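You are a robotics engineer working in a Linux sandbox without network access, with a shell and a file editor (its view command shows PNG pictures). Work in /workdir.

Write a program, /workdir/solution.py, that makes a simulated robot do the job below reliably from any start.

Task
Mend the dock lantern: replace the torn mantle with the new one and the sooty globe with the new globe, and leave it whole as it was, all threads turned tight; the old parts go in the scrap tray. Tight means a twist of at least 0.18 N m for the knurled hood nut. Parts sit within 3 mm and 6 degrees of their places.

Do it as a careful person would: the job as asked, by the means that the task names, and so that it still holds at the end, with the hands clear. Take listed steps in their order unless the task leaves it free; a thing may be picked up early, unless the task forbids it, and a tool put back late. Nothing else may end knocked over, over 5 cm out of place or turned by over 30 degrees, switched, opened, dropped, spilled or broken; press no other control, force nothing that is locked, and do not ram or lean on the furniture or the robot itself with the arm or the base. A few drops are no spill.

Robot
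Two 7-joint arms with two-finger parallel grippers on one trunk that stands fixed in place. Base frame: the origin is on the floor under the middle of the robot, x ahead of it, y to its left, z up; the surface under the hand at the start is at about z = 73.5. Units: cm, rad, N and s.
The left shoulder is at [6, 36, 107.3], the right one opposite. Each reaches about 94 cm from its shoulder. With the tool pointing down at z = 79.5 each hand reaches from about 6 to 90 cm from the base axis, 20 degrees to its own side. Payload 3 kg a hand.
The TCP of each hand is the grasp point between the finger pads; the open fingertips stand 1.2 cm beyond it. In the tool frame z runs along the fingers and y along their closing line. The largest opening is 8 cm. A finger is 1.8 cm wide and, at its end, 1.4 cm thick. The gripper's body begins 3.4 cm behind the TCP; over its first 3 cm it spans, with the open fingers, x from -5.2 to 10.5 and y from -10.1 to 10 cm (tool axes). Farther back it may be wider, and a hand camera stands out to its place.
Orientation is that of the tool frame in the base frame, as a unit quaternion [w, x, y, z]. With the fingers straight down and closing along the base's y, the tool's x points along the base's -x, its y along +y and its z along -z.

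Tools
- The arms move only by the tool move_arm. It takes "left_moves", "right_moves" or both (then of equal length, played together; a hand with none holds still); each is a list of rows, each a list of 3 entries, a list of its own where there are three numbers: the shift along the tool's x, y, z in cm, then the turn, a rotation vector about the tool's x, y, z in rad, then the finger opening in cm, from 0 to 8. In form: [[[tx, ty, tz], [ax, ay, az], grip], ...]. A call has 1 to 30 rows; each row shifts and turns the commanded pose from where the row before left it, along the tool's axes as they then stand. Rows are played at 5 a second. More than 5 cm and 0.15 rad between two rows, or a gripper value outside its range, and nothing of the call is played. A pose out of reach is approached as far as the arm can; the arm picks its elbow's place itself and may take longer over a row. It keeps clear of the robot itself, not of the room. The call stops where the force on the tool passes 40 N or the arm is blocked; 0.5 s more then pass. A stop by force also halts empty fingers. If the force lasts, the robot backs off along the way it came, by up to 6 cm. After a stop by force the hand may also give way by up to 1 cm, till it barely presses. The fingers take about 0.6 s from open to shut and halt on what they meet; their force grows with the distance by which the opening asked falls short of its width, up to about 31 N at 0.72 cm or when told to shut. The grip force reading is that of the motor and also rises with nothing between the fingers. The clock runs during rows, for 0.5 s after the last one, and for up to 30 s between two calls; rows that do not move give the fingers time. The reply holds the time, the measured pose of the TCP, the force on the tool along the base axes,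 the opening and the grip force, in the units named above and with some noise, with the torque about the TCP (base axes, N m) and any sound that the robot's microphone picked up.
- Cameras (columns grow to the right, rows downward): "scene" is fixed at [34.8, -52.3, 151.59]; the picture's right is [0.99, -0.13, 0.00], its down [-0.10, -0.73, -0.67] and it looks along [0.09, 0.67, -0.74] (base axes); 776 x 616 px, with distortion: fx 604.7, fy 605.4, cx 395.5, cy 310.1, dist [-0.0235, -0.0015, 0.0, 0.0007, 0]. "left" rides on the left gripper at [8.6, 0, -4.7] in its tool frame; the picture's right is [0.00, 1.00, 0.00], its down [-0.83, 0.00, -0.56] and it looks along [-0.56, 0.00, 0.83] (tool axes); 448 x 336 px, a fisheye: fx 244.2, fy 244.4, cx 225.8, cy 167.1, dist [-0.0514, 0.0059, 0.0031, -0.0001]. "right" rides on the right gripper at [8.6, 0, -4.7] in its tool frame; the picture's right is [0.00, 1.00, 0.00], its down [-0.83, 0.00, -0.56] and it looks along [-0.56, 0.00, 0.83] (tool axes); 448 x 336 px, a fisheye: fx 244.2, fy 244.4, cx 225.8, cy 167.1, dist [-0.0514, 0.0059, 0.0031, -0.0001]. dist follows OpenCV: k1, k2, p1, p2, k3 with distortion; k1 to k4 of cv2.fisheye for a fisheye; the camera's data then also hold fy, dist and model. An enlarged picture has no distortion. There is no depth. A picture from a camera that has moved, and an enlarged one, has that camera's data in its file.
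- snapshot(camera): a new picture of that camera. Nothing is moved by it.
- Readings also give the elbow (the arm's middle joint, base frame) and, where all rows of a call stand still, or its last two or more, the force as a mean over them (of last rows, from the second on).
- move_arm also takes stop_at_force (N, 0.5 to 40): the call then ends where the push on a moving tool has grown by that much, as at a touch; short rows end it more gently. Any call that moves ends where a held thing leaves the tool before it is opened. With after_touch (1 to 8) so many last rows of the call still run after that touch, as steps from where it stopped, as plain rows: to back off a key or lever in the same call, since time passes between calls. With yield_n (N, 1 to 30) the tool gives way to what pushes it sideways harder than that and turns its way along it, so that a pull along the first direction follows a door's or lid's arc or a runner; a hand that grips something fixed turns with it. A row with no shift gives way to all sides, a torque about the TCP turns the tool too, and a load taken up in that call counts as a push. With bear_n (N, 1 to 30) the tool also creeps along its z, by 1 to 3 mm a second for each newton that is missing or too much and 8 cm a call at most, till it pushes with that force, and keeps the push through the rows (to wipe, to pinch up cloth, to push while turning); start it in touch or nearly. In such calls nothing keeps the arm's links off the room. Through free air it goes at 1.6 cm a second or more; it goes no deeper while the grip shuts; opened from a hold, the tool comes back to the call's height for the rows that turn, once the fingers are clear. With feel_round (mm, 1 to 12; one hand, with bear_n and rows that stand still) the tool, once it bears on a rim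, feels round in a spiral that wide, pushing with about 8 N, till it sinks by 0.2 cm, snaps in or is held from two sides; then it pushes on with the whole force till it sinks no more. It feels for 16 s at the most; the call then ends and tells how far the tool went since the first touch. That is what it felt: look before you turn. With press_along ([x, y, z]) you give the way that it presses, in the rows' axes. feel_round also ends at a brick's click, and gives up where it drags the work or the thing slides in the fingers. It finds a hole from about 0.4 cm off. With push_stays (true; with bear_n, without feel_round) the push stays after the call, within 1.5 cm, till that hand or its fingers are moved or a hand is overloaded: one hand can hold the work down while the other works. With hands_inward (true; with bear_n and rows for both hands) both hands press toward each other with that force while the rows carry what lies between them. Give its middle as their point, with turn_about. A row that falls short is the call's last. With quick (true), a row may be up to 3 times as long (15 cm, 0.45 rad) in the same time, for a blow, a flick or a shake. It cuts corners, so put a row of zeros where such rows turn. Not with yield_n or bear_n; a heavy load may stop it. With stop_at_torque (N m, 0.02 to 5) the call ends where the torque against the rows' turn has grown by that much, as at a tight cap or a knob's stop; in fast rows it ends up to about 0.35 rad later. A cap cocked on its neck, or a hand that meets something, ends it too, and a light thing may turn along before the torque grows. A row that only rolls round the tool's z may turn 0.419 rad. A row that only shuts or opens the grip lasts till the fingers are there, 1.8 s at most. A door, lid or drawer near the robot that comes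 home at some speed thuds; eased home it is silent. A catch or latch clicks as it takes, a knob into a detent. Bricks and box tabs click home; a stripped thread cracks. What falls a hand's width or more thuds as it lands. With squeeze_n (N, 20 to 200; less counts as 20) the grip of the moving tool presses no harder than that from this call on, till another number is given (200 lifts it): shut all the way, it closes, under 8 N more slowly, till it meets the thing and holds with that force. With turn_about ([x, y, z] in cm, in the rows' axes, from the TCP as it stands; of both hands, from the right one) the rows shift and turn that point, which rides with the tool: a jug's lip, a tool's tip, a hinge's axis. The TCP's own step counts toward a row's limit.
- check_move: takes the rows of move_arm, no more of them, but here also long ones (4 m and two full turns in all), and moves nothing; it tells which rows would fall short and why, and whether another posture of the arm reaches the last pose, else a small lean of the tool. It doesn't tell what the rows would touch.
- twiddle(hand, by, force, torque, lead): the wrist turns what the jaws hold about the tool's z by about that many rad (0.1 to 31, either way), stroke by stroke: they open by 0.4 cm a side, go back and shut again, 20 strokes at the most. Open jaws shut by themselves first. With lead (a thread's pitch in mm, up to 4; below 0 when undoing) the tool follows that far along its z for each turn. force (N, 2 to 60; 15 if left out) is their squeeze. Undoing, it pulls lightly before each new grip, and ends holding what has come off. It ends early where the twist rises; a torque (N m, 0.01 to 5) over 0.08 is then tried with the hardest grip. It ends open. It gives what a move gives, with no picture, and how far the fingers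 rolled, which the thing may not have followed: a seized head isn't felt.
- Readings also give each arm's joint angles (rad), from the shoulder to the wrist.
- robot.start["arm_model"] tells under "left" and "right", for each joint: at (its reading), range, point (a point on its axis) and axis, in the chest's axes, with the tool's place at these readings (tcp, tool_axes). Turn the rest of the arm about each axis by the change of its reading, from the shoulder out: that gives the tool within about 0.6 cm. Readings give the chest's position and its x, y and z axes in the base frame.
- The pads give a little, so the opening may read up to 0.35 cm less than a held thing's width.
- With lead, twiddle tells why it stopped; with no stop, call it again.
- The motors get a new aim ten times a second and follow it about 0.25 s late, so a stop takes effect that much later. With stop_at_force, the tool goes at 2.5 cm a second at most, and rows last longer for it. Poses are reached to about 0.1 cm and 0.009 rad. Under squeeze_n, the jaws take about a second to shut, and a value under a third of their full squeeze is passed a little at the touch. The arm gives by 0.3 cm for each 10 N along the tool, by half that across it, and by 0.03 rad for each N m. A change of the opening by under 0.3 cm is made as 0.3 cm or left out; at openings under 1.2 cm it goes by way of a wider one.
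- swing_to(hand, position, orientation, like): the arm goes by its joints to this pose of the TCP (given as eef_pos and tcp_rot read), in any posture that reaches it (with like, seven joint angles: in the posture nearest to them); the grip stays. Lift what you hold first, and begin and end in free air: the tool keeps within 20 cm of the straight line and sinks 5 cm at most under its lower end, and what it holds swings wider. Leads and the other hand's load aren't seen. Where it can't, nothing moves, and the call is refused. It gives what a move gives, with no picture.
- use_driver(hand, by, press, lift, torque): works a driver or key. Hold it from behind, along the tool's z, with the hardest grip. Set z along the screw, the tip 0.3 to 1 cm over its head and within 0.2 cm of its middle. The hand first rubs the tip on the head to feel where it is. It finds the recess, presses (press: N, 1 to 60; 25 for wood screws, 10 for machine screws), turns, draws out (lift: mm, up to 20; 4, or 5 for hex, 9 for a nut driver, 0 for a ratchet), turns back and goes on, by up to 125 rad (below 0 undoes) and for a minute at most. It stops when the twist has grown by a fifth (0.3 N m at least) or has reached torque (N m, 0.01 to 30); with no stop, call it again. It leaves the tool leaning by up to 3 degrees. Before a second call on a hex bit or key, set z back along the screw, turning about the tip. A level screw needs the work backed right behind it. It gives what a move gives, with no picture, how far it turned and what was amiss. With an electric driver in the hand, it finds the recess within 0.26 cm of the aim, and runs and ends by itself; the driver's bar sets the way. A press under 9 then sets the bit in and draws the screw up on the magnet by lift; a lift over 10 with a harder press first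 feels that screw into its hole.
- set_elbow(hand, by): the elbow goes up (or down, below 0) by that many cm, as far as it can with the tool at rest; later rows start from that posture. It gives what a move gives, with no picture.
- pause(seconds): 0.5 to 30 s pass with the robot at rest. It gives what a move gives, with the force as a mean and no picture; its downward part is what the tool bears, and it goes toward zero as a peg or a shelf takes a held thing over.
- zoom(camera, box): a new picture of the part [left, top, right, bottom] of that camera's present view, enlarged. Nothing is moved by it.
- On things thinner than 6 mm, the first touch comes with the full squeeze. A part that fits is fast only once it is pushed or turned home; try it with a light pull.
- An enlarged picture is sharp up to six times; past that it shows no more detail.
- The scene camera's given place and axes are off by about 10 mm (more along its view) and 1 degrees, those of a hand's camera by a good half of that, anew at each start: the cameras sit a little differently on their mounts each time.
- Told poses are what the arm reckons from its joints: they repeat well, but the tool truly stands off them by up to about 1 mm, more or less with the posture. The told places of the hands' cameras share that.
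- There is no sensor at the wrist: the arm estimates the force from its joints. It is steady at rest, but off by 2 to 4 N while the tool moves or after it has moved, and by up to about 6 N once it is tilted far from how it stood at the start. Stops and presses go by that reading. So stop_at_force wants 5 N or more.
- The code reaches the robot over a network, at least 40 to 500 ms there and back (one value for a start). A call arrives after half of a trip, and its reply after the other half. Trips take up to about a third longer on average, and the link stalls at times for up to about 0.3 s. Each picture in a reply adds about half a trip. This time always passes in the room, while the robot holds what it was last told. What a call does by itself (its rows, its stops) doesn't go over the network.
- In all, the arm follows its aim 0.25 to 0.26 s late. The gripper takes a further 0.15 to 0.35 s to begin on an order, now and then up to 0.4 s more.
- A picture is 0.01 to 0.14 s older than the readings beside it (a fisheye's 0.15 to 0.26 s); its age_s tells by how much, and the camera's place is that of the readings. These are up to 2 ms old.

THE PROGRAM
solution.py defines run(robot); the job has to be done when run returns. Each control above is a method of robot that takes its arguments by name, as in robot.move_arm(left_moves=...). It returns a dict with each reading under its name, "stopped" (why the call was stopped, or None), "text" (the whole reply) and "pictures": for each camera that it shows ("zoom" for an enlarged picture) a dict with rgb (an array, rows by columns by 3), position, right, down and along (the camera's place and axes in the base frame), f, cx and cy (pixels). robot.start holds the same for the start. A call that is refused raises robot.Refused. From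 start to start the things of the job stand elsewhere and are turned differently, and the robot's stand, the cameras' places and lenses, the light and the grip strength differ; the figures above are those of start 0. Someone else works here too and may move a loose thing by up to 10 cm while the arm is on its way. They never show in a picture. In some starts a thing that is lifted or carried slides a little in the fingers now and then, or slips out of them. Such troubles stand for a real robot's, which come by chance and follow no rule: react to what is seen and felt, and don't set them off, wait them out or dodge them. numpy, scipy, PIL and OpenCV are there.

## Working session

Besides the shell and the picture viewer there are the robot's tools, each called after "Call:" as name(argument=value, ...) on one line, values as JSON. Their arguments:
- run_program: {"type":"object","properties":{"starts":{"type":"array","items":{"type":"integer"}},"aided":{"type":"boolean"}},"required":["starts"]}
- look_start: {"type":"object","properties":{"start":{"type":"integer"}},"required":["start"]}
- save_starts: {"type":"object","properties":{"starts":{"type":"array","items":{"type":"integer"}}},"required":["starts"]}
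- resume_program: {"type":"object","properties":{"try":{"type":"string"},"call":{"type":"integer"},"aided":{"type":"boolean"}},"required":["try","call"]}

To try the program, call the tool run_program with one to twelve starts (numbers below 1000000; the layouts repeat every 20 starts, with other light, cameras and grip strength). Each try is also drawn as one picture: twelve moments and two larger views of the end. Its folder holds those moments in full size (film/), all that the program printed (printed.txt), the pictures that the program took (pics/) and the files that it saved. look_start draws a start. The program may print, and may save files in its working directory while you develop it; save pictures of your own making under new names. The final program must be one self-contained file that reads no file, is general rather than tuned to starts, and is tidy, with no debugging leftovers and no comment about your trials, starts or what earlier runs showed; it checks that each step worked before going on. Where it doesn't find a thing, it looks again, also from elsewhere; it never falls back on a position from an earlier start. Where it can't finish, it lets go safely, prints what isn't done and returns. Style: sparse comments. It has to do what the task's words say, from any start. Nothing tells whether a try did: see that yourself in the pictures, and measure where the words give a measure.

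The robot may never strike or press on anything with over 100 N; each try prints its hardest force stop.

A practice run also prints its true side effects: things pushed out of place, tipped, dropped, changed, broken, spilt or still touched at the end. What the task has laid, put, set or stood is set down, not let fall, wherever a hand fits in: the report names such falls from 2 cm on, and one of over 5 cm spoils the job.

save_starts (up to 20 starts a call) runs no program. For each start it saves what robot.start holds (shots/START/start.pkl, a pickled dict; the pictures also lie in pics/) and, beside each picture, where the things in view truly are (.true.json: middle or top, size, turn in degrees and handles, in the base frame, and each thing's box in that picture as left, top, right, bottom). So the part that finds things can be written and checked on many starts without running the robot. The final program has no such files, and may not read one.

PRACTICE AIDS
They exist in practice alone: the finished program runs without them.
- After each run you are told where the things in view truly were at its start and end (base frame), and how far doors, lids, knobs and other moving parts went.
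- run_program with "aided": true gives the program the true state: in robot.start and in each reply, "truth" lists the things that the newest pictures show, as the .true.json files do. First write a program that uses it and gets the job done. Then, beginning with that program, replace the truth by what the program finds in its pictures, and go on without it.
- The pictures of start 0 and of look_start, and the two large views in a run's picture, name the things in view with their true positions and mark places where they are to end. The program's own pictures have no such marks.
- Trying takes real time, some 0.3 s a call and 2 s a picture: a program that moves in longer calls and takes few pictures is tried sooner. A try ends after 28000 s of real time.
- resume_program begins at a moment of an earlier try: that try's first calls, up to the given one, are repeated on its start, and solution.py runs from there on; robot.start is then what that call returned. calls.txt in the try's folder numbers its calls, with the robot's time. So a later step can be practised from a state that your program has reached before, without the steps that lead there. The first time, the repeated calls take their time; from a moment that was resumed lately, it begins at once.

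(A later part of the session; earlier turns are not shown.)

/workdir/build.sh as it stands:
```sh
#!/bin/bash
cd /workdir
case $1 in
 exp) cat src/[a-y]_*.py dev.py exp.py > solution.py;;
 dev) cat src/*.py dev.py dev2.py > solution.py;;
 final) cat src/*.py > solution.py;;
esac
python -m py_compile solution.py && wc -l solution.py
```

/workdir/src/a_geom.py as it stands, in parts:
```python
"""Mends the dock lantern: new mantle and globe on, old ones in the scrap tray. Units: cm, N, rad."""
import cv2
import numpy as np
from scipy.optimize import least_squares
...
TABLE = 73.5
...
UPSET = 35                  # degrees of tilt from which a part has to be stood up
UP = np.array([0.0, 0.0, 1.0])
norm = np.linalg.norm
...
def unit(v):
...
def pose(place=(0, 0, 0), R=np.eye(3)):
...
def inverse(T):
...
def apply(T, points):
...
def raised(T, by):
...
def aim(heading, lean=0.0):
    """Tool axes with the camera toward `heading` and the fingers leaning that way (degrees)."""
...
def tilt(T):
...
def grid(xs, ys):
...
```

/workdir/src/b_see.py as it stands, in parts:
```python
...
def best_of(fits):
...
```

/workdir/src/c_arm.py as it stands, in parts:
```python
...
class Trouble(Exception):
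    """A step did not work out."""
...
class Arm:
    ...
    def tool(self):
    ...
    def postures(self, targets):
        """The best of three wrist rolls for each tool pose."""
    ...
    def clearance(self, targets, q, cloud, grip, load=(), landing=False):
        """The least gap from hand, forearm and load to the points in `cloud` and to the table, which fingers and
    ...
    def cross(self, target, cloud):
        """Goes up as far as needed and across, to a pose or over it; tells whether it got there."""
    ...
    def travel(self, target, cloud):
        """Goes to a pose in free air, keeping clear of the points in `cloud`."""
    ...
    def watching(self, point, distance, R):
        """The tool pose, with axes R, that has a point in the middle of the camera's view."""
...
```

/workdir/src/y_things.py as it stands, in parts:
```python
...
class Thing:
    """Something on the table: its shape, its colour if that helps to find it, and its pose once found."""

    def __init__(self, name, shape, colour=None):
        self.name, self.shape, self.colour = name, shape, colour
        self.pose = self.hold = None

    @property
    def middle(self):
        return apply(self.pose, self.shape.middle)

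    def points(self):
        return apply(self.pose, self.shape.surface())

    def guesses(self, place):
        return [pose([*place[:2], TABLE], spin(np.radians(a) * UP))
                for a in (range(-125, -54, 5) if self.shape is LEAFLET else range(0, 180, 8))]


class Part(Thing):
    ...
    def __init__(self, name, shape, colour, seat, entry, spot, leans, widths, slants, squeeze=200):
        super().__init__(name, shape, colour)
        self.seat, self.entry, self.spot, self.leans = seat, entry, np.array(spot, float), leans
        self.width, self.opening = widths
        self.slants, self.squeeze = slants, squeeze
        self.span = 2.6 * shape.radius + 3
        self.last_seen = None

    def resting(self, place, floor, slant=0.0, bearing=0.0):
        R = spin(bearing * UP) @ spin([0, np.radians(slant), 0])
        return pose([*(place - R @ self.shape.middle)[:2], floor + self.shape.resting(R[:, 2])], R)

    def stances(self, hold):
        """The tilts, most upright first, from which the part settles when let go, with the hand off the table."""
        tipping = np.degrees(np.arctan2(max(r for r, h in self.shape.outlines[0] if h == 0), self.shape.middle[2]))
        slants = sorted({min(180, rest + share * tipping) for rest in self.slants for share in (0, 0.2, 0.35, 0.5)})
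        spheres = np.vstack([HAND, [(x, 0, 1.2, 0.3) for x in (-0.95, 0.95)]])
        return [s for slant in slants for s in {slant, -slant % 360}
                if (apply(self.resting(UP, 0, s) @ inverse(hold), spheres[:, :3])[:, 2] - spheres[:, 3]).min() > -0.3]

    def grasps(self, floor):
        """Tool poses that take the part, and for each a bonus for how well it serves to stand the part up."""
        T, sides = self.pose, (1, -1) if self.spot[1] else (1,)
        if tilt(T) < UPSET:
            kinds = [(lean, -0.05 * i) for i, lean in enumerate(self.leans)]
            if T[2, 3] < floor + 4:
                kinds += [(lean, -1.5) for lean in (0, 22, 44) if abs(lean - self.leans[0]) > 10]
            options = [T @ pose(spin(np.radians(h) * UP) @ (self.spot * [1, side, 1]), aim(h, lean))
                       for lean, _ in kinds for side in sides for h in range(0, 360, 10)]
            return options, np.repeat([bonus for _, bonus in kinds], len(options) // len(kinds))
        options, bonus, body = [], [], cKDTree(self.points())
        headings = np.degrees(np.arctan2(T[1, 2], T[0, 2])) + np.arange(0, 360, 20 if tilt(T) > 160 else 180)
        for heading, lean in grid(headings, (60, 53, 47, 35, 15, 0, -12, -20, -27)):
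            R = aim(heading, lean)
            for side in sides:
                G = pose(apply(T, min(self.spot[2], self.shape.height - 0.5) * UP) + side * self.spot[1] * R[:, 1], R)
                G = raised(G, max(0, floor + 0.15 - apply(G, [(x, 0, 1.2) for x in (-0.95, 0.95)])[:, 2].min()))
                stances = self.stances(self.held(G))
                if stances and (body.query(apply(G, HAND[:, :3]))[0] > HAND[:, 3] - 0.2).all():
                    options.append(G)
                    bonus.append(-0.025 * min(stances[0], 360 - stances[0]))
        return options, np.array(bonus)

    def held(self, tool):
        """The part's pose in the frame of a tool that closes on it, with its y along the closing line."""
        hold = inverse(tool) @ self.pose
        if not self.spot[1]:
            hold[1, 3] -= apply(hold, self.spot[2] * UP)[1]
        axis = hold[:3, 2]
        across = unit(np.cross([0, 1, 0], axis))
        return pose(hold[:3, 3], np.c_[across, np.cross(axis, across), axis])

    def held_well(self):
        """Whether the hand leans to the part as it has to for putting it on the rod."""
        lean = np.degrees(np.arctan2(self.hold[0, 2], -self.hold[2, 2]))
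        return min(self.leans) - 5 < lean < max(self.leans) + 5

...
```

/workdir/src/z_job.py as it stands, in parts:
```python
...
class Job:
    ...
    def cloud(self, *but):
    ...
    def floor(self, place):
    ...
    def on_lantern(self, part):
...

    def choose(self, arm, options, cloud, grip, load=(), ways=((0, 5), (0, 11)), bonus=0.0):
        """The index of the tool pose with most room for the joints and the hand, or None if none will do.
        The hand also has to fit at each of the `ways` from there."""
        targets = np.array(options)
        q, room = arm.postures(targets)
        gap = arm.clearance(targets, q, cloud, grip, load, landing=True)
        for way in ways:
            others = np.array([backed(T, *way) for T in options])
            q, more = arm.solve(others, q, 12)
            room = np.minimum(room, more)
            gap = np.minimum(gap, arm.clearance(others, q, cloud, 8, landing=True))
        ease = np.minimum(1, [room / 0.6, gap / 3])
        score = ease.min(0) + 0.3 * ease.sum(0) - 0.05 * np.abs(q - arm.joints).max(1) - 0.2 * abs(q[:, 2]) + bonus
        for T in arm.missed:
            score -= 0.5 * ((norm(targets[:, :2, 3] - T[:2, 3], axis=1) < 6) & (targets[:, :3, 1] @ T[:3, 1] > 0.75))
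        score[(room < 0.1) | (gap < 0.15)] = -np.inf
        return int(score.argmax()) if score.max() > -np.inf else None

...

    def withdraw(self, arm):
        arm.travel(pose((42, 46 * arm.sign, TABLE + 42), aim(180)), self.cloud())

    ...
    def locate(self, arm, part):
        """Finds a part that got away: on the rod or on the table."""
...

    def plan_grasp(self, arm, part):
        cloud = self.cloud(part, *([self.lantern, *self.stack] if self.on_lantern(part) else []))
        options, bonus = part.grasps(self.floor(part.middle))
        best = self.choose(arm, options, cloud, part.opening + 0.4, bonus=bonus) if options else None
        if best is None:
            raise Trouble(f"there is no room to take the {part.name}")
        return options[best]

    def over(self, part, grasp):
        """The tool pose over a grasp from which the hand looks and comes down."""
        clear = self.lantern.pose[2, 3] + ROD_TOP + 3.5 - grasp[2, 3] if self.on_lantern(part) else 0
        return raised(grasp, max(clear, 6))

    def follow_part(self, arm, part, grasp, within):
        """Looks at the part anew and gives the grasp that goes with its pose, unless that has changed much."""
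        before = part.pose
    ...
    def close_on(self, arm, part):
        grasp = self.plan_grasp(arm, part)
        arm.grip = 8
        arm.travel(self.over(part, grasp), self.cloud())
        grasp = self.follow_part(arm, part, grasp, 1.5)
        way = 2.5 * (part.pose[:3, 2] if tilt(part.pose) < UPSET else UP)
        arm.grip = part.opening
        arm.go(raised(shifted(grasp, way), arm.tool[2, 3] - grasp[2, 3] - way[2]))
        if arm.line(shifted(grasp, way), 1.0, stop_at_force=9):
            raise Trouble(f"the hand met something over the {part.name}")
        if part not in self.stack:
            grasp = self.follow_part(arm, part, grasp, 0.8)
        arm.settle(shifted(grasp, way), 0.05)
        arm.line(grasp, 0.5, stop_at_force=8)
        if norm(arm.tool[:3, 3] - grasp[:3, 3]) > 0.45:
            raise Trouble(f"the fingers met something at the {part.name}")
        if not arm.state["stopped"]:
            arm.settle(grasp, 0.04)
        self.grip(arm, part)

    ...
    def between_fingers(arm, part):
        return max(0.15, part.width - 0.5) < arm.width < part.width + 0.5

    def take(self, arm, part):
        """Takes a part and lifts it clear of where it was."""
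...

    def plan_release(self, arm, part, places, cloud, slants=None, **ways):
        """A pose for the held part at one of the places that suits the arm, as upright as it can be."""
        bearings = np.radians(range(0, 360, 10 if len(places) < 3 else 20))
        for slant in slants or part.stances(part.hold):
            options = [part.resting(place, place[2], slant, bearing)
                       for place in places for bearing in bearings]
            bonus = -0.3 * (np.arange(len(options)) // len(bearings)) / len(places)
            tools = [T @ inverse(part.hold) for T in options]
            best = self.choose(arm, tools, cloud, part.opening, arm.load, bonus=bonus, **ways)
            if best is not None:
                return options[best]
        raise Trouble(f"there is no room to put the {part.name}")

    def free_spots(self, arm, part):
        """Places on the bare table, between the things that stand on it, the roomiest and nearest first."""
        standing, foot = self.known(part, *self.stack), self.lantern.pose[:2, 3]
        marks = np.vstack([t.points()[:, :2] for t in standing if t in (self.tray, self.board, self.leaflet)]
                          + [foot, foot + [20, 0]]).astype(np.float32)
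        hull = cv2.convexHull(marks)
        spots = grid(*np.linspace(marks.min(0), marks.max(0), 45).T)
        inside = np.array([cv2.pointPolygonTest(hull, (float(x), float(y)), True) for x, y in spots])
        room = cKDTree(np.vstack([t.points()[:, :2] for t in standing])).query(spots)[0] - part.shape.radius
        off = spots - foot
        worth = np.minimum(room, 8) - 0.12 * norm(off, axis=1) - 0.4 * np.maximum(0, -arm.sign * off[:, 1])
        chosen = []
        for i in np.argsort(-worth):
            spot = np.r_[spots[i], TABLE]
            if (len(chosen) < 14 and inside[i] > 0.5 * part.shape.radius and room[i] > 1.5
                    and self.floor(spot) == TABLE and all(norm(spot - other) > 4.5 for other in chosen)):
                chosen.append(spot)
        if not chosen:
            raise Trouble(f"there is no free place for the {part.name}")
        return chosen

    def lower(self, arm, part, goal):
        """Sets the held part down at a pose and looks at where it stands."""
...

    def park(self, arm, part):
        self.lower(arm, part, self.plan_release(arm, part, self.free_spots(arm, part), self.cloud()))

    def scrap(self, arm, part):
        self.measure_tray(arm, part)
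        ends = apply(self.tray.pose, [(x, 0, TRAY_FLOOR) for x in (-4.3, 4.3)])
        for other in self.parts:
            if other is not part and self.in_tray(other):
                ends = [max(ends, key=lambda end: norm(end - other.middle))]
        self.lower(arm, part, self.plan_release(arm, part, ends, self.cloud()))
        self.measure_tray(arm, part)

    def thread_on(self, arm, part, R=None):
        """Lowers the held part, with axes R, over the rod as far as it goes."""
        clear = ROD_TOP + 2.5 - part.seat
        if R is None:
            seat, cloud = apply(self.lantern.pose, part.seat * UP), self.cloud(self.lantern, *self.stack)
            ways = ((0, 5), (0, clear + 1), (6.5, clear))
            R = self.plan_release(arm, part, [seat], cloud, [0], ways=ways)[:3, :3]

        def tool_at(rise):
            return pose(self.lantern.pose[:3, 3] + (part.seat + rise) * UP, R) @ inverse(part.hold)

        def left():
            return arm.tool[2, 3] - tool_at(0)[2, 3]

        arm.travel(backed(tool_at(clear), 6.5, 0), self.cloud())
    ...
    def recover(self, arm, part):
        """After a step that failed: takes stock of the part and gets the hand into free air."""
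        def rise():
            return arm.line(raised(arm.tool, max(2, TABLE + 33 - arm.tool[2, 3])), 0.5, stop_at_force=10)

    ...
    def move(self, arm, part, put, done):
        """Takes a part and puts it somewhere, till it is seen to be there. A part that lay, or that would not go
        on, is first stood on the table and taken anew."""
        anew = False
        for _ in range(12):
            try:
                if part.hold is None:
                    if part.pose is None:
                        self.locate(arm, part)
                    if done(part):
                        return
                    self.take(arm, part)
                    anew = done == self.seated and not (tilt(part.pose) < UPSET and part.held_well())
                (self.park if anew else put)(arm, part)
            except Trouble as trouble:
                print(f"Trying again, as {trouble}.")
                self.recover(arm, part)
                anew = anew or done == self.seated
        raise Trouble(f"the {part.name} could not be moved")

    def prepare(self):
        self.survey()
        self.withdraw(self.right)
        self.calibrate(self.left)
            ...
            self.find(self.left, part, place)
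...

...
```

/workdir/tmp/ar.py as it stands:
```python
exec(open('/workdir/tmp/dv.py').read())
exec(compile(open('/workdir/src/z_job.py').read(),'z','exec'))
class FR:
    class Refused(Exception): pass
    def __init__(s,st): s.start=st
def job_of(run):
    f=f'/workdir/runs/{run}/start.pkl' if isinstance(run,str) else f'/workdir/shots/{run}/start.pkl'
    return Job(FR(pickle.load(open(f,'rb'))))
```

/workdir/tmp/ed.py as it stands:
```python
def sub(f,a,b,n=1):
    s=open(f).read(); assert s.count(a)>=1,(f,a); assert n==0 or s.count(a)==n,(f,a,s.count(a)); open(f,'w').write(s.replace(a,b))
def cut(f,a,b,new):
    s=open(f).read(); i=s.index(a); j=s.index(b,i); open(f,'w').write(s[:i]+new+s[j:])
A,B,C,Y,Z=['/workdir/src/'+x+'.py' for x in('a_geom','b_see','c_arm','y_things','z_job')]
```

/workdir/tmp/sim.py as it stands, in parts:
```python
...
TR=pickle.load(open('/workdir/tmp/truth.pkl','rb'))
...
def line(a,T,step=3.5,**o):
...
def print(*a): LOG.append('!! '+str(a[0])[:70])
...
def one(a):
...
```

```bash
cd /workdir && cat > tmp/s3.py <<'E'
import builtins
exec(open('/workdir/tmp/sim.py').read().split("if __name__")[0])
pp=builtins.print
LN=lambda t:'hd %.0f lean %.0f'%(np.degrees(np.arctan2(t[1,0],t[0,0])),np.degrees(np.arctan2(t[2,0],-t[2,2])))
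_pg=Job.plan_grasp
def pg(s,arm,part):
    r=_pg(s,arm,part)
    if tilt(part.pose)>35:
        o,bo=part.grasps(s.floor(part.middle)); T=np.array(o); q,room=arm.postures(T); gap=arm.clearance(T,q,s.cloud(part),part.opening+.4,landing=True)
        pp('grasp',part.name,part.middle,LN(r),'| opts',' '.join('[%s >%d r%.1f g%.1f]'%(LN(t),round(-x/.025),a,g) for t,x,a,g in zip(T,bo,room,gap) if len(o)<30 and -x/.025<50))
    return r
Job.plan_grasp=pg
_pr=Job.plan_release
def pr(s,arm,part,places,*a,**k):
    r=_pr(s,arm,part,places,*a,**k)
    if len(places)>2 and (tilt(r)>1 or not part.held_well()): pp('  release',part.name,np.round(part.stances(part.hold)[:4]),'->',r[:3,3],round(tilt(r)),LN(r@inverse(part.hold)))
    return r
Job.plan_release=pr
for x in sys.argv[1:]:
    n,s=map(int,x.split('/')); t=TR[n]; pp(n,t['dock lantern']['centre'])
    pp(one((n,s))[:300])
E
export OMP_NUM_THREADS=1 OPENBLAS_NUM_THREADS=1; python tmp/s3.py 3/1 5/1 | cut -c1-300 | head -40
```

```text
3 [54.0, 11.5, 84.7]
grasp new mantle [44.1 27.3 75. ] hd 81 lean -12 | opts [hd -99 lean 60 >0 r0.7 g-3.0] [hd -99 lean 53 >0 r0.6 g-2.6] [hd -99 lean 47 >4 r0.6 g-1.7] [hd 81 lean -12 >0 r0.4 g0.3] [hd 81 lean -20 >0 r0.5 g0.2] [hd 81 lean -27 >0 r0.5 g0.1]
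  release new mantle [  0. 356. 353. 349.] -> [69.09 45.76 73.5 ] 0 hd -60 lean 87
grasp hood nut [67.77 -4.37 74.86] hd -89 lean 0 | opts [hd -89 lean 60 >0 r-1.0 g-6.9] [hd -89 lean 53 >8 r-1.0 g-7.1] [hd -89 lean 47 >14 r0.4 g-6.8] [hd -89 lean 35 >20 r0.6 g-4.7] [hd 91 lean -12 >20 r0.2 g-2.1] [hd 91 lean -20 >14 r0.1 g-4.0] [hd 91 lean -27 >8 r0.1 g-5.6]
  release hood nut [90. 98.] -> [68.54 -8.63 74.86] 90 hd -120 lean -0
grasp hood nut [69.09 -7.68 74.86] hd 60 lean -20 | opts [hd -120 lean 60 >0 r-1.0 g-6.0] [hd -120 lean 53 >8 r-1.0 g-4.2] [hd -120 lean 47 >14 r-1.0 g-2.6] [hd -120 lean 35 >20 r-1.0 g0.5] [hd 60 lean -12 >20 r0.2 g3.6] [hd 60 lean -20 >14 r0.2 g3.0] [hd 60 lean -27 >8 r0.1 g1.7]
  release hood nut [346. 340. 270. 262.] -> [69.14  8.76 73.71] 14 hd 100 lean 56
  release hood nut [  0. 352.   8. 346.] -> [69.09  9.02 73.5 ] 0 hd 100 lean 44
  release hood nut [  0. 352.   8. 346.] -> [69.09  9.02 73.5 ] 0 hd 100 lean 44
  release hood nut [  0. 352.   8. 346.] -> [69.09  9.02 73.5 ] 0 hd 100 lean 44
  release hood nut [  0. 352.   8. 346.] -> [69.09  9.02 73.5 ] 0 hd 100 lean 44
  release hood nut [  0. 352.   8. 346.] -> [69.09  9.02 73.5 ] 0 hd 100 lean 44
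  release hood nut [  0. 352.   8. 346.] -> [69.09  9.02 73.5 ] 0 hd 100 lean 44
  release hood nut [  0. 352.   8. 346.] -> [69.09  9.02 73.5 ] 0 hd 100 lean 44
  release hood nut [  0. 352.   8. 346.] -> [69.09  9.02 73.5 ] 0 hd 100 lean 44
  release hood nut [  0. 352.   8. 346.] -> [69.09  9.02 73.5 ] 0 hd 100 lean 44
  release hood nut [  0. 352.   8. 346.] -> [69.09  9.02 73.5 ] 0 hd 100 lean 44
3/1 13s: DROP torn mantle 0 at [47.88  1.39] | DROP hood nut 90 at [67.77 -4.37] | set hood nut at 90 | set hood nut at 14 | !! Stopped, as the hood nut could not be moved. Not done: screwing the nu
5 [39.1, 12.2, 84.7]
grasp sooty globe [31.22 19.8  77.6 ] hd -54 lean 53 | opts [hd -54 lean 60 >0 r0.6 g2.4] [hd -54 lean 60 >0 r0.3 g2.4] [hd -54 lean 53 >0 r0.7 g3.2] [hd -54 lean 53 >0 r0.5 g3.2] [hd -54 lean 47 >0 r0.8 g3.9] [hd -54 lean 47 >0 r0.6 g3.9] [hd -54 lean 35 >0 r0.9 g5.4] [hd -54 lean 35 >0 r0.7 g5.1] 
grasp hood nut [55.99 -6.61 74.86] hd -122 lean 35 | opts [hd 58 lean 60 >0 r0.4 g-3.3] [hd 58 lean 53 >8 r0.5 g-2.7] [hd 58 lean 47 >14 r0.5 g-2.3] [hd 58 lean 35 >20 r0.8 g-1.6] [hd -122 lean -12 >20 r0.8 g-0.1] [hd -122 lean -20 >14 r0.7 g-0.8] [hd -122 lean -27 >8 r0.7 g-0.6]
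  release hood nut [270. 262. 256. 250.] -> [53.62  5.68 74.86] 90 hd -160 lean 35
grasp hood nut [52.58  5.31 74.86] hd -160 lean 35 | opts [hd 20 lean 60 >0 r0.3 g-2.7] [hd 20 lean 53 >8 r0.4 g-3.0] [hd 20 lean 47 >14 r0.4 g-2.8] [hd 20 lean 35 >20 r0.7 g-2.3] [hd -160 lean -12 >20 r0.8 g-0.4] [hd -160 lean -20 >14 r0.6 g-0.9] [hd -160 lean -27 >8 r0.4 g-1.6]
  release hood nut [270. 262. 256. 250.] -> [53.62  5.68 74.86] 90 hd -160 lean 35
grasp hood nut [52.58  5.31 74.86] hd -160 lean 35 | opts [hd 20 lean 60 >0 r0.3 g-2.7] [hd 20 lean 53 >8 r0.4 g-3.0] [hd 20 lean 47 >14 r0.4 g-2.8] [hd 20 lean 35 >20 r0.7 g-2.3] [hd -160 lean -12 >20 r0.8 g-0.4] [hd -160 lean -20 >14 r0.6 g-0.9] [hd -160 lean -27 >8 r0.4 g-1.6]
  release hood nut [270. 262. 256. 250.] -> [53.62  5.68 74.86] 90 hd -160 lean 35
grasp hood nut [52.58  5.31 74.86] hd -160 lean 35 | opts [hd 20 lean 60 >0 r0.3 g-2.7] [hd 20 lean 53 >8 r0.4 g-3.0] [hd 20 lean 47 >14 r0.4 g-2.8] [hd 20 lean 35 >20 r0.7 g-2.3] [hd -160 lean -12 >20 r0.8 g-0.4] [hd -160 lean -20 >14 r0.6 g-0.9] [hd -160 lean -27 >8 r0.4 g-1.6]
  release hood nut [270. 262. 256. 250.] -> [53.62  5.68 74.86] 90 hd -160 lean 35
grasp hood nut [52.58  5.31 74.86] hd -160 lean 35 | opts [hd 20 lean 60 >0 r0.3 g-2.7] [hd 20 lean 53 >8 r0.4 g-3.0] [hd 20 lean 47 >14 r0.4 g-2.8] [hd 20 lean 35 >20 r0.7 g-2.3] [hd -160 lean -12 >20 r0.8 g-0.4] [hd -160 lean -20 >14 r0.6 g-0.9] [hd -160 lean -27 >8 r0.4 g-1.6]
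  release hood nut [270. 262. 256. 250.] -> [53.62  5.68 74.86] 90 hd -160 lean 35
grasp hood nut [52.58  5.31 74.86] hd -160 lean 35 | opts [hd 20 lean 60 >0 r0.3 g-2.7] [hd 20 lean 53 >8 r0.4 g-3.0] [hd 20 lean 47 >14 r0.4 g-2.8] [hd 20 lean 35 >20 r0.7 g-2.3] [hd -160 lean -12 >20 r0.8 g-0.4] [hd -160 lean -20 >14 r0.6 g-0.9] [hd -160 lean -27 >8 r0.4 g-1.6]
  release hood nut [270. 262. 256. 250.] -> [53.62  5.68 74.86] 90 hd -160 lean 35
grasp hood nut [52.58  5.31 74.86] hd -160 lean 35 | opts [hd 20 lean 60 >0 r0.3 g-2.7] [hd 20 lean 53 >8 r0.4 g-3.0] [hd 20 lean 47 >14 r0.4 g-2.8] [hd 20 lean 35 >20 r0.7 g-2.3] [hd -160 lean -12 >20 r0.8 g-0.4] [hd -160 lean -20 >14 r0.6 g-0.9] [hd -160 lean -27 >8 r0.4 g-1.6]
  release hood nut [270. 262. 256. 250.] -> [53.62  5.68 74.86] 90 hd -160 lean 35
grasp hood nut [52.58  5.31 74.86] hd -160 lean 35 | opts [hd 20 lean 60 >0 r0.3 g-2.7] [hd 20 lean 53 >8 r0.4 g-3.0] [hd 20 lean 47 >14 r0.4 g-2.8] [hd 20 lean 35 >20 r0.7 g-2.3] [hd -160 lean -12 >20 r0.8 g-0.4] [hd -160 lean -20 >14 r0.6 g-0.9] [hd -160 lean -27 >8 r0.4 g-1.6]
  release hood nut [270. 262. 256. 250.] -> [53.62  5.68 74.86] 90 hd -160 lean 35
grasp hood nut [52.58  5.31 74.86] hd -160 lean 35 | opts [hd 20 lean 60 >0 r0.3 g-2.7] [hd 20 lean 53 >8 r0.4 g-3.0] [hd 20 lean 47 >14 r0.4 g-2.8] [hd 20 lean 35 >20 r0.7 g-2.3] [hd -160 lean -12 >20 r0.8 g-0.4] [hd -160 lean -20 >14 r0.6 g-0.9] [hd -160 lean -27 >8 r0.4 g-1.6]
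  release hood nut [270. 262. 256. 250.] -> [53.62  5.68 74.86] 90 hd -160 lean 35
grasp hood nut [52.58  5.31 74.86] hd -160 lean 35 | opts [hd 20 lean 60 >0 r0.3 g-2.7] [hd 20 lean 53 >8 r0.4 g-3.0] [hd 20 lean 47 >14 r0.4 g-2.8] [hd 20 lean 35 >20 r0.7 g-2.3] [hd -160 lean -12 >20 r0.8 g-0.4] [hd -160 lean -20 >14 r0.6 g-0.9] [hd -160 lean -27 >8 r0.4 g-1.6]
  release hood nut [270. 262. 256. 250.] -> [53.62  5.68 74.86] 90 hd -160 lean 35
```

```bash
cd /workdir && cp src/z_job.py tmp/z_job_v3.py && cp src/y_things.py tmp/y_things_v3.py && cat > tmp/e1.py <<'E'
exec(open('/workdir/tmp/ed.py').read())
sub(A,"import cv2\n","from copy import copy\n\nimport cv2\n")
cut(Z,"    def choose(self","        targets = np.array(options)",'''    def rank(self, arm, options, cloud, grip, load=(), ways=((0, 5), (0, 11)), bonus=0.0):
        """Index and score of the tool poses that will do, those with most room for the joints and the hand first.
        The hand also has to fit at each of the `ways` from there."""
''')
cut(Z,"        score[(room < 0.1)","    def withdraw",'''        return [(i, score[i]) for i in np.argsort(-score) if room[i] > 0.1 and gap[i] > 0.15]

    def go_and_watch(self, arm, point, distance, leans=(30,)):
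        cloud = self.cloud()
        for more in (0, 8, 16):
            options = [arm.watching(point, distance + more, aim(h, lean)) for h in range(0, 360, 20) for lean in leans]
            ranks = self.rank(arm, options, cloud, 8, ways=((0, -2.5), (0, 5)))
            if ranks:
                arm.travel(options[ranks[0][0]], cloud)
                return
        raise Trouble(f"the {arm.side} hand can't get over {np.round(point)}")

''')
cut(Z,"    def plan_grasp","    def over(",'''    def plan_grasp(self, arm, part):
        """The tool pose that takes a part best, or None, and its score."""
        cloud = self.cloud(part, *([self.lantern, *self.stack] if self.on_lantern(part) else []))
        options, bonus = part.grasps(self.floor(part.middle))
        ranks = self.rank(arm, options, cloud, part.opening + 0.4, bonus=bonus) if options else []
        return (options[ranks[0][0]], ranks[0][1]) if ranks else (None, -np.inf)

    def taker(self, arm, part):
        """The arm that is to take a part: the other one if only that gets at it."""
        for hand in (arm, self.left if arm is self.right else self.right):
            if part in self.stack or self.plan_grasp(hand, part)[0] is not None:
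                return hand
        return arm

''')
sub(Z,'''        grasp = self.plan_grasp(arm, part)
        arm.grip = 8
''','''        grasp, _ = self.plan_grasp(arm, part)
        if grasp is None:
            raise Trouble(f"there is no room to take the {part.name}")
        arm.grip = 8
''')
sub(Z,"return max(0.15, part.width - 0.5) < arm.width","return max(0.15, min(part.width, part.shape.height) - 0.5) < arm.width")
cut(Z,"    def plan_release","    def free_spots",'''    def releases(self, arm, part, places, cloud, slants=None, **ways):
        """Poses for the held part at the places, as upright as it can be, those that suit the arm best first."""
        bearings = np.radians(range(0, 360, 10 if len(places) < 3 else 20))
        for slant in slants or part.stances(part.hold):
            options = [part.resting(place, place[2], slant, bearing) for place in places for bearing in bearings]
            bonus = -0.3 * (np.arange(len(options)) // len(bearings)) / len(places)
            tools = [T @ inverse(part.hold) for T in options]
            ranks = self.rank(arm, tools, cloud, part.opening, arm.load, bonus=bonus, **ways)
            if ranks:
                return [options[i] for i, _ in ranks]
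        raise Trouble(f"there is no room to put the {part.name}")

''')
cut(Z,"    def park(","    def scrap(",'''    def park(self, arm, part, taker=None):
        """Sets the held part on a free spot where it can be taken well afterwards."""
        taker, later, tried = taker or arm, copy(part), []
        for goal in self.releases(arm, part, self.free_spots(taker, part), self.cloud()):
            later.pose = part.settled(goal)
            if all(norm((later.pose - part.settled(other))[:3, 2:]) > 0.5 for other, _ in tried):
                tried.append((goal, self.plan_grasp(taker, later)[1] - 0.01 * len(tried)))
                if tried[-1][1] > 0.7 or len(tried) == 30:
                    break
        self.lower(arm, part, best_of(tried)[0])

''')
sub(Z,"self.plan_release(arm, part, ends, self.cloud()))","self.releases(arm, part, ends, self.cloud())[0])")
sub(Z,"self.plan_release(arm, part, [seat], cloud, [0], ways=ways)[:3, :3]","self.releases(arm, part, [seat], cloud, [0], ways=ways)[0][:3, :3]")
sub(Z,"max(2, TABLE + 33 - arm.tool[2, 3])","max(0, TABLE + 33 - arm.tool[2, 3])")
cut(Z,"        anew = False\n","    def prepare",'''        anew, hand = False, arm
        for _ in range(14):
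            try:
                if part.hold is None:
                    if part.pose is None:
                        self.locate(hand, part)
                    taker = arm if done(part) else self.taker(arm, part)
                    if taker is not hand:
                        self.withdraw(hand)
                        hand = taker
                    if done(part):
                        return
                    self.take(hand, part)
                    anew = done == self.seated and not (tilt(part.pose) < UPSET and part.held_well())
                if anew or hand is not arm:
                    self.park(hand, part, arm)
                else:
                    put(arm, part)
            except Trouble as trouble:
                print(f"Trying again, as {trouble}.")
                self.recover(hand, part)
                anew = anew or done == self.seated
        raise Trouble(f"the {part.name} could not be moved")

''')
sub(Y,"        self.width, self.opening = widths\n","        self.width, self.open_width = widths\n")
sub(Y,"    def resting(self, place, floor","""    @property
    def opening(self):
        return self.open_width + 0.8 * (self.pose is not None and tilt(self.pose) > UPSET)

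    def resting(self, place, floor""")
sub(Y,"    def stances(self","""    def settled(self, T):
        \"\"\"Where the part comes to rest on the table when let go at T.\"\"\"
        slant = min(self.slants, key=lambda rest: abs(rest - tilt(T)))
        return self.resting(apply(T, self.shape.middle), TABLE, slant, np.arctan2(T[1, 2], T[0, 2]))

    def stances(self""")
sub(Y,"[(x, 0, 1.2, 0.3) for x in (-0.95, 0.95)]","[(x, y, 1.2, 0.3) for x in (-0.95, 0.95) for y in (-2.8, 2.8)]")
cut(Y,"        headings = np.degrees(np.arctan2(T[1, 2]","                G = raised(G, max",'''        step = 20 if tilt(T) > 160 else 90 if self.shape.height < self.width else 180
        for turn, lean in grid(range(0, 360, step), (60, 53, 47, 35, 15, 0, -12, -20, -27)):
            R = aim(np.degrees(np.arctan2(T[1, 2], T[0, 2])) + turn, lean)
            reach = self.shape.middle[2] if turn % 180 == 90 else min(self.spot[2], self.shape.height - 0.5)
            for side in sides:
                G = pose(apply(T, reach * UP) + side * self.spot[1] * R[:, 1], R)
''')
cut(Y,"    def held(self","    def held_well",'''    def held(self, tool):
        """The part's pose in the frame of a tool that closes on it; unless the fingers have it by its ends, its y
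        lies along their closing line."""
        hold = inverse(tool) @ self.pose
        axis = hold[:3, 2]
        if abs(axis[1]) > 0.7:
            return hold
        if not self.spot[1]:
            hold[1, 3] -= apply(hold, self.spot[2] * UP)[1]
        across = unit(np.cross([0, 1, 0], axis))
        return pose(hold[:3, 3], np.c_[across, np.cross(axis, across), axis])

''')
E
python tmp/e1.py && cat tmp/ar.py && sed -i 's/Job.plan_release/Job.releases/g' tmp/s1.py tmp/s3.py && ./build.sh final && export OMP_NUM_THREADS=1 OPENBLAS_NUM_THREADS=1 && timeout 560 python tmp/sim.py 0 1 2>&1 | cut -c1-330
```

```text
exec(open('/workdir/tmp/dv.py').read())
exec(compile(open('/workdir/src/z_job.py').read(),'z','exec'))
class FR:
    class Refused(Exception): pass
    def __init__(s,st): s.start=st
def job_of(run):
    f=f'/workdir/runs/{run}/start.pkl' if isinstance(run,str) else f'/workdir/shots/{run}/start.pkl'
    return Job(FR(pickle.load(open(f,'rb'))))
1415 solution.py
0/0 10s: OK
1/0 9s: OK
2/0 9s: OK
3/0 9s: OK
4/0 9s: OK
5/0 9s: OK
6/0 10s: OK
7/0 9s: OK
8/0 11s: OK
9/0 9s: OK
10/0 10s: OK
11/0 8s: OK
12/0 10s: OK
13/0 8s: OK
14/0 8s: OK
15/0 10s: set new mantle at 4 | OK
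16/0 8s: OK
17/0 9s: OK
18/0 10s: OK
19/0 8s: OK
0/1 10s: DROP sooty globe 90 at [50.13  8.64] | DROP new mantle 0 at [60.96 41.3 ] | OK
1/1 11s: DROP torn mantle 0 at [ 53.79 -10.78] | DROP hood nut 90 at [ 81.78 -14.84] | set hood nut at 90 | set hood nut at 14 | OK
2/1 13s: DROP torn mantle 99 at [37.55 15.56] | set torn mantle at 103 | DROP hood nut 180 at [70.31 -7.72] | set hood nut at 180 | set hood nut at 104 | set hood nut at 20 | OK
3/1 13s: DROP torn mantle 0 at [47.88  1.39] | DROP hood nut 90 at [67.77 -4.37] | set hood nut at 90 | set hood nut at 20 | OK
4/1 7s: DROP torn mantle 99 at [58.32  8.07] | !! there is no room to take the torn mantle. | !! Stopped, as the torn mantle could not be moved. Not done: scrapping th
5/1 15s: DROP sooty globe 90 at [31.22 19.8 ] | DROP hood nut 90 at [55.99 -6.61] | set hood nut at 90 | set hood nut at 14 | OK
6/1 11s: DROP sooty globe 0 at [41.75 -6.08] | DROP torn mantle 0 at [39.99 10.23] | OK
7/1 13s: DROP burner head 0 at [ 46.42 -12.19] | DROP hood nut 180 at [ 54.1  -12.04] | set hood nut at 180 | set hood nut at 104 | set hood nut at 20 | OK
8/1 14s: DROP sooty globe 90 at [67.67 15.42] | DROP torn mantle 0 at [67.91 12.85] | OK
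9/1 9s: DROP new globe 0 at [41.75 45.32] | DROP hood nut 0 at [ 48.47 -18.02] | OK
10/1 15s: DROP torn mantle 0 at [ 36.9  -13.94] | DROP hood nut 90 at [ 62.31 -25.26] | set hood nut at 90 | set hood nut at 14 | OK
11/1 10s: DROP burner head 90 at [50.77 -5.01] | set burner head at 90 | set burner head at 23 | DROP hood nut 0 at [65.72 -7.16] | OK
12/1 11s: DROP hood nut 0 at [ 80.31 -16.89] | OK
13/1 13s: DROP torn mantle 0 at [ 35.27 -15.66] | SHORT 19.6 torn mantle q [-1.77 -0.88  1.56  1.51 -2.77 -0.58  1.26] | SHORT 0.4 torn mantle q [-1.77 -0.94  1.49  1.53 -2.61 -0.58  1.14] | SHORT 33.7 torn mantle q [-2.45 -0.52  2.1   0.72 -2.64 -0.58  1.12] | swing torn mantle | DROP hood nut 180 at [ 72.07 -33.97] | set hood 
14/1 6s: DROP sooty globe 90 at [30.39  8.82] | !! there is no room to take the sooty globe. | !! Stopped, as the sooty globe could not be moved. Not done: scrapping th
15/1 10s: DROP new mantle 0 at [46.81 24.03] | DROP burner head 0 at [51.76 -8.89] | OK
16/1 12s: DROP torn mantle 0 at [55.52 -3.53] | DROP burner head 90 at [54.92  4.4 ] | set burner head at 90 | set burner head at 81 | set burner head at 9 | OK
17/1 11s: DROP torn mantle 0 at [38.68 10.73] | DROP burner head 58 at [ 71.42 -18.94] | set burner head at 58 | set burner head at 9 | OK
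18/1 13s: DROP new mantle 0 at [58.2  52.61] | DROP new globe 90 at [80.66 50.28] | OK
19/1 8s: DROP hood nut 0 at [ 78.42 -28.27] | OK
```

```bash
cd /workdir && ./build.sh dev && awk 'length>120' src/*.py
```

```text
1501 solution.py
                    return norm(self.tool[:3, 3] - b[:3, 3]) < 1 and norm(rotvec(self.tool[:3, :3].T @ b[:3, :3])) < 0.08
```

Call:
run_program(starts=[0,1,12,15,6,9], aided=true)

```text
start 0: the program ran to its end; ended at 850 s after 506 calls; force stops 0; side effects: none; picture: runs/018_start0/film.png
truly, at the start (base frame, cm): dock lantern middle [40.2, 14.7, 84.7], turned -100.0 degrees; new mantle middle [55.0, 41.9, 77.2], turned 49.0 degrees; new globe middle [45.4, 39.6, 78.4], turned 39.0 degrees; lantern hood middle [40.2, 14.6, 92.5], turned -100.0 degrees; knurled hood nut middle [40.2, 14.6, 95.7], turned -100.0 degrees; sooty globe middle [40.2, 14.6, 87.2], turned -100.0 degrees; dock scrap top [48.5, -11.6, 73.9], turned -65.0 degrees; lantern spares board middle [51.3, 38.0, 74.9], turned -78.0 degrees; lantern leaflet middle [81.4, 17.6, 86.8], turned -84.0 degrees
truly, at the end (base frame, cm): dock lantern middle [40.1, 14.8, 84.7], turned -96.0 degrees; new mantle middle [40.1, 14.8, 86.0], turned 11.0 degrees; new globe middle [40.0, 14.8, 87.2], turned 34.0 degrees; lantern hood middle [40.1, 14.7, 92.5], turned -91.0 degrees; knurled hood nut middle [40.1, 14.8, 95.7], turned 178.0 degrees; torn mantle middle [46.2, -7.5, 76.7], turned 61.0 degrees; sooty globe middle [49.8, -15.4, 77.9], turned -148.0 degrees; dock scrap top [48.5, -11.6, 73.9], turned -65.0 degrees; lantern spares board middle [51.3, 38.0, 74.9], turned -77.0 degrees
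850 The lantern is mended.

start 1: the program ran to its end; ended at 929 s after 537 calls; force stops 0; side effects: none; picture: runs/018_start1/film.png
truly, at the start (base frame, cm): dock lantern middle [49.7, 0.0, 84.7], turned -79.0 degrees; new mantle middle [73.3, 16.1, 75.0], turned 58.0 degrees; new globe middle [54.7, 33.9, 78.2], turned -8.0 degrees; lantern hood middle [49.8, -0.1, 92.5], turned -79.0 degrees; knurled hood nut middle [49.8, -0.1, 95.7], turned -79.0 degrees; sooty globe middle [49.8, -0.1, 87.2], turned -79.0 degrees; dock scrap top [64.4, -26.8, 73.9], turned -100.0 degrees; lantern spares board middle [61.6, 27.0, 74.9], turned -95.0 degrees; scrap tray middle [64.4, -26.8, 75.0], turned -100.0 degrees
truly, at the end (base frame, cm): dock lantern middle [49.9, 0.0, 84.7], turned -78.0 degrees; new mantle middle [49.9, 0.0, 86.0], turned 39.0 degrees; new globe middle [49.9, 0.0, 87.2], turned -75.0 degrees; lantern hood middle [49.9, 0.0, 92.5], turned 2.0 degrees; knurled hood nut middle [49.9, 0.0, 95.7], turned -143.0 degrees; torn mantle middle [64.8, -22.3, 76.7], turned 19.0 degrees; sooty globe middle [63.3, -30.7, 77.9], turned -91.0 degrees; dock scrap top [64.4, -26.8, 73.9], turned -100.0 degrees
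929 The lantern is mended.

start 12: the program ran to its end; ended at 795 s after 497 calls; force stops 0; side effects: none; picture: runs/018_start12/film.png
truly, at the start (base frame, cm): dock lantern middle [52.0, 9.2, 84.7], turned -104.0 degrees; new mantle middle [47.2, 30.0, 75.0], turned 114.0 degrees; new globe middle [61.0, 42.1, 78.4], turned -50.0 degrees; lantern hood middle [52.0, 9.2, 92.5], turned -104.0 degrees; knurled hood nut middle [52.0, 9.2, 95.7], turned -104.0 degrees; sooty globe middle [52.0, 9.2, 87.2], turned -104.0 degrees; dock scrap top [61.0, -15.6, 73.9], turned -113.0 degrees; scrap tray middle [61.0, -15.6, 75.0], turned -113.0 degrees; lantern spares board middle [58.0, 37.9, 74.9], turned -71.0 degrees
truly, at the end (base frame, cm): dock lantern middle [52.1, 9.3, 84.7], turned -104.0 degrees; new mantle middle [52.1, 9.3, 86.0], turned 87.0 degrees; new globe middle [52.1, 9.3, 87.2], turned -81.0 degrees; lantern hood middle [52.1, 9.2, 92.5], turned -84.0 degrees; knurled hood nut middle [52.1, 9.3, 95.7], turned -9.0 degrees; torn mantle middle [62.9, -11.4, 76.7], turned 168.0 degrees; sooty globe middle [59.6, -19.2, 77.9], turned 177.0 degrees; dock scrap top [61.0, -15.6, 73.9], turned -113.0 degrees
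795 The lantern is mended.

start 15: the program ran to its end; ended at 963 s after 495 calls; force stops 0; side effects: none; picture: runs/018_start15/film.png
truly, at the start (base frame, cm): dock lantern middle [45.8, 1.0, 84.7], turned -104.0 degrees; new mantle middle [43.7, 24.1, 75.0], turned 114.0 degrees; new globe middle [52.6, 32.8, 78.4], turned -85.0 degrees; lantern hood middle [45.8, 1.0, 92.5], turned -104.0 degrees; knurled hood nut middle [45.8, 1.0, 95.7], turned -104.0 degrees; sooty globe middle [45.8, 1.0, 87.2], turned -104.0 degrees; dock scrap top [49.0, -30.0, 73.9], turned -104.0 degrees; lantern spares board middle [58.0, 30.1, 74.9], turned -98.0 degrees; lantern leaflet middle [89.2, 8.1, 86.8], turned -85.0 degrees; scrap tray middle [49.0, -30.0, 75.0], turned -104.0 degrees
truly, at the end (base frame, cm): dock lantern middle [45.8, 1.2, 84.7], turned -102.0 degrees; new mantle middle [45.7, 1.1, 86.0], turned 153.0 degrees; new globe middle [45.8, 1.1, 87.2], turned -163.0 degrees; lantern hood middle [45.8, 1.1, 92.5], turned -162.0 degrees; knurled hood nut middle [45.8, 1.1, 95.7], turned -161.0 degrees; torn mantle middle [49.7, -26.0, 76.7], turned -3.0 degrees; sooty globe middle [47.6, -34.2, 77.9], turned -94.0 degrees; dock scrap top [49.0, -30.0, 73.9], turned -104.0 degrees; scrap tray middle [49.0, -30.0, 75.0], turned -104.0 degrees
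963 The lantern is mended.

start 6: the program ran to its end; ended at 864 s after 499 calls; force stops 0; side effects: none; picture: runs/018_start6/film.png
truly, at the start (base frame, cm): dock lantern middle [30.6, 3.0, 84.7], turned -87.0 degrees; new mantle middle [43.0, 24.1, 77.2], turned 174.0 degrees; new globe middle [47.0, 33.4, 78.1], turned -66.0 degrees; lantern hood middle [30.6, 2.9, 92.5], turned -87.0 degrees; knurled hood nut middle [30.6, 2.9, 95.7], turned -87.0 degrees; sooty globe middle [30.6, 2.9, 87.2], turned -87.0 degrees; dock scrap top [39.5, -29.9, 73.9], turned -73.0 degrees; lantern leaflet middle [73.6, 5.1, 86.8], turned -93.0 degrees; lantern spares board middle [39.2, 26.2, 74.9], turned -107.0 degrees
truly, at the end (base frame, cm): dock lantern middle [30.7, 3.1, 84.7], turned -85.0 degrees; new mantle middle [30.7, 3.1, 86.0], turned -174.0 degrees; new globe middle [30.7, 3.0, 87.2], turned -65.0 degrees; lantern hood middle [30.7, 3.1, 92.5], turned -174.0 degrees; knurled hood nut middle [30.7, 3.1, 95.7], turned 117.0 degrees; torn mantle middle [37.9, -25.7, 76.7], turned -31.0 degrees; sooty globe middle [40.7, -33.4, 77.9], turned 175.0 degrees; dock scrap top [39.5, -29.9, 73.9], turned -73.0 degrees; scrap tray middle [39.5, -29.9, 75.0], turned -73.0 degrees
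557 Trying again, as the hood is not where it was.
864 The lantern is mended.

start 9: the program ran to its end; ended at 1082 s after 521 calls; force stops 0; side effects: none; picture: runs/018_start9/film.png
truly, at the start (base frame, cm): dock lantern middle [42.7, 1.1, 84.7], turned -92.0 degrees; new mantle middle [49.6, 17.0, 77.2], turned 72.0 degrees; new globe middle [46.9, 36.3, 78.4], turned -100.0 degrees; lantern hood middle [42.7, 1.1, 92.5], turned -92.0 degrees; knurled hood nut middle [42.7, 1.1, 95.7], turned -92.0 degrees; sooty globe middle [42.7, 1.1, 87.2], turned -92.0 degrees; dock scrap top [39.3, -29.2, 73.9], turned -107.0 degrees; lantern spares board middle [48.0, 26.6, 74.9], turned -76.0 degrees; lantern leaflet middle [79.3, 5.9, 86.8], turned -92.0 degrees; scrap tray middle [39.3, -29.2, 75.0], turned -107.0 degrees
truly, at the end (base frame, cm): dock lantern middle [42.8, 1.2, 84.7], turned -90.0 degrees; new mantle middle [42.8, 1.1, 86.0], turned 64.0 degrees; new globe middle [42.8, 1.1, 87.2], turned -98.0 degrees; lantern hood middle [42.7, 1.1, 92.5], turned -110.0 degrees; knurled hood nut middle [42.8, 1.1, 95.7], turned 141.0 degrees; torn mantle middle [40.3, -25.2, 76.7], turned -21.0 degrees; sooty globe middle [37.7, -33.0, 77.9], turned -62.0 degrees; dock scrap top [39.3, -29.2, 73.9], turned -107.0 degrees; scrap tray middle [39.3, -29.2, 75.0], turned -107.0 degrees
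587 Trying again, as the burner head is not where it was.
606 Trying again, as the burner head is not where it was.
624 Trying again, as the burner head is not where it was.
1082 The lantern is mended.
```

```bash
cd /workdir; ls runs | tail -8; grep -n -B6 -A10 '!! Trying' runs/018_start6/log.txt | cut -c1-200; echo ------; grep -n -B8 -A8 '!! Trying' runs/018_start9/log.txt | cut -c1-200
```

```text
017_start5
017_start7
018_start0
018_start1
018_start12
018_start15
018_start6
018_start9
89- 529.8 #288 v58   lantern moved [-0.    0.01 -0.  ] [0.75 0.75 0.88] q0.88
90- 546.4 #297 v58     touch [30.57  3.02 91.37] [0.0, -0.9, 0.3] d): the force on the tool changed by as mu
91- 547.5 #298 v58  let go burner head [30.55  3.01 90.19] tilt 0.5 ERR [-0.05  0.01 -0.11] (true tilt 0) hd -79 lean 40 [ 1.12  0.31  0.04  2.08 -0.38  1.38 -0.4 ]
92- 551.0 #301 v59  on rod burner head True [30.56  3.06 90.17] tilt 0.0 ERR [-0.04  0.06 -0.13] (true tilt 0) [0.96 0.96 0.03] q0.96
93- 551.0 #301 v59 MOVE hood fit_on
94- 557.3 #305 v60   inspect hood None q0.14
95: 557.3 #305 v60 !! Trying again, as the hood is not where it was.
96- 569.2 #307 v60  find hood [53.46  6.12 75.48]
97- 574.1 #311 v62   inspect hood [56.4  13.96 75.51] tilt 0.0 ERR [ 0.    0.06 -0.09] (true tilt 0) q0.83
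98- 576.5 #313 v63   inspect hood [56.42 13.91 75.5 ] tilt 0.0 ERR [ 0.02  0.01 -0.1 ] (true tilt 0) q0.87
99- 580.3 #316 v64   inspect hood [56.41 13.87 75.47] tilt 0.0 ERR [ 0.01 -0.03 -0.13] (true tilt 0) q0.87
100- 593.3 #326 v64  closed hood 4.79 32.8 hd -60 lean 0 [ 0.71  0.91  0.08  1.49 -0.1   0.75 -1.26]
101- 596.4 #328 v65   hold hood w 4.79 d [-0.    0.01 -0.05] [ 0.03  0.08 -0.  ] q0.81  0.1 ERR [-0.07 -0.04 -0.14] (true tilt 0)
102- 601.8 #331 v66   hold hood w 4.79 d [-0.01  0.    0.  ] [-0.05 -0.05 -0.  ] q0.75  0.2 ERR [-0.01  0.05 -0.07] (true tilt 0)
103- 601.8 #332 v67   lantern moved [-0.01 -0.04  0.  ] [0.76 0.76 0.66] q0.76
104- 617.5 #342 v67     touch [30.57  3.14 93.84] [0.6, 1.3, -0.8] ): the force on the tool changed by as muc
105- 618.8 #343 v67  let go hood [30.55  3.08 92.38] tilt 0.2 ERR [-0.05 -0.02 -0.12] (true tilt 0) hd -90 lean 0 [ 0.86 -0.05  0.15  2.51  0.01  0.67 -0.56]
------
77- 548.2 #255 v50   hold new globe w 0.45 d [-0.01 -0.08 -0.01] [-0.27  0.04  0.  ] q0.88  0.1 ERR [-0.04  0.08 -0.01] (true tilt 0)
78- 552.8 #257 v51   hold new globe w 0.45 d [ 0.   -0.01 -0.01] [-0.18 -0.    0.  ] q0.80  0.2 ERR [ 0.05  0.1  -0.01] (true tilt 0)
79- 552.8 #258 v52   lantern moved [ 0.02  0.02 -0.  ] [0.63 0.63 0.72] q0.72
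80- 571.4 #265 v52     touch [44.32 -2.41 90.66] [2.2, 1.5, 0.3] : the force on the tool changed by as much
81- 572.7 #266 v52  let go new globe [42.81  1.1  87.11] tilt 0.5 ERR [ 0.11  0.1  -0.09] (true tilt 0) hd -160 lean 45 [0.48 0.48 0.12 1.89 0.58 1.34 0.65]
82- 577.1 #269 v53  on rod new globe True [42.76  1.13 87.19] tilt 0.0 ERR [ 0.06  0.13 -0.01] (true tilt 0) [0.78 0.78 0.58] q0.78
83- 582.2 #270 v53 MOVE burner head fit_on
84- 587.3 #272 v54   inspect burner head [59.9  -2.08 75.09] tilt 94.5 ERR [0.3  6.12 0.49] (true tilt 0) q0.60
85: 587.3 #272 v54 !! Trying again, as the burner head is not where it was.
86- 606.4 #276 v55   inspect burner head [57.47 -0.54 74.3 ] tilt 63.7 ERR [-2.13  7.66 -0.3 ] (true tilt 0) q0.62
87: 606.4 #276 v55 !! Trying again, as the burner head is not where it was.
88- 624.2 #280 v56   inspect burner head None q0.55
89: 624.2 #280 v56 !! Trying again, as the burner head is not where it was.
90- 639.3 #282 v56  find burner head [57.47 -0.54 74.3 ]
91- 651.6 #286 v58   inspect burner head [59.73 -8.95 74.54] tilt 0.0 ERR [ 0.03  0.05 -0.06] (true tilt 0) q0.97
92- 657.6 #288 v59   inspect burner head [59.74 -9.   74.57] tilt 0.0 ERR [ 0.04 -0.   -0.03] (true tilt 0) q0.87
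93- 662.8 #291 v60   inspect burner head [59.72 -8.99 74.56] tilt 0.0 ERR [ 0.02  0.01 -0.04] (true tilt 0) q0.87
94- 673.2 #297 v60  closed burner head 3.12 29.9 hd 50 lean 40 [0.18 0.72 0.31 1.93 2.33 0.16 0.32]
95- 676.6 #299 v61   hold burner head w 3.12 d [ 0.02  0.   -0.03] [-0.02  0.48  0.  ] q0.89  0.5 ERR [ 0.03 -0.02 -0.06] (true tilt 0)
96- 681.5 #301 v62   hold burner head w 3.12 d [ 0.   -0.01  0.01] [-0.07 -0.4  -0.  ] q0.95  0.4 ERR [ 0.03  0.04 -0.01] (true tilt 1)
97- 681.5 #302 v63   lantern moved [-0.06 -0.01 -0.  ] [0.77 0.77 0.84] q0.84
```

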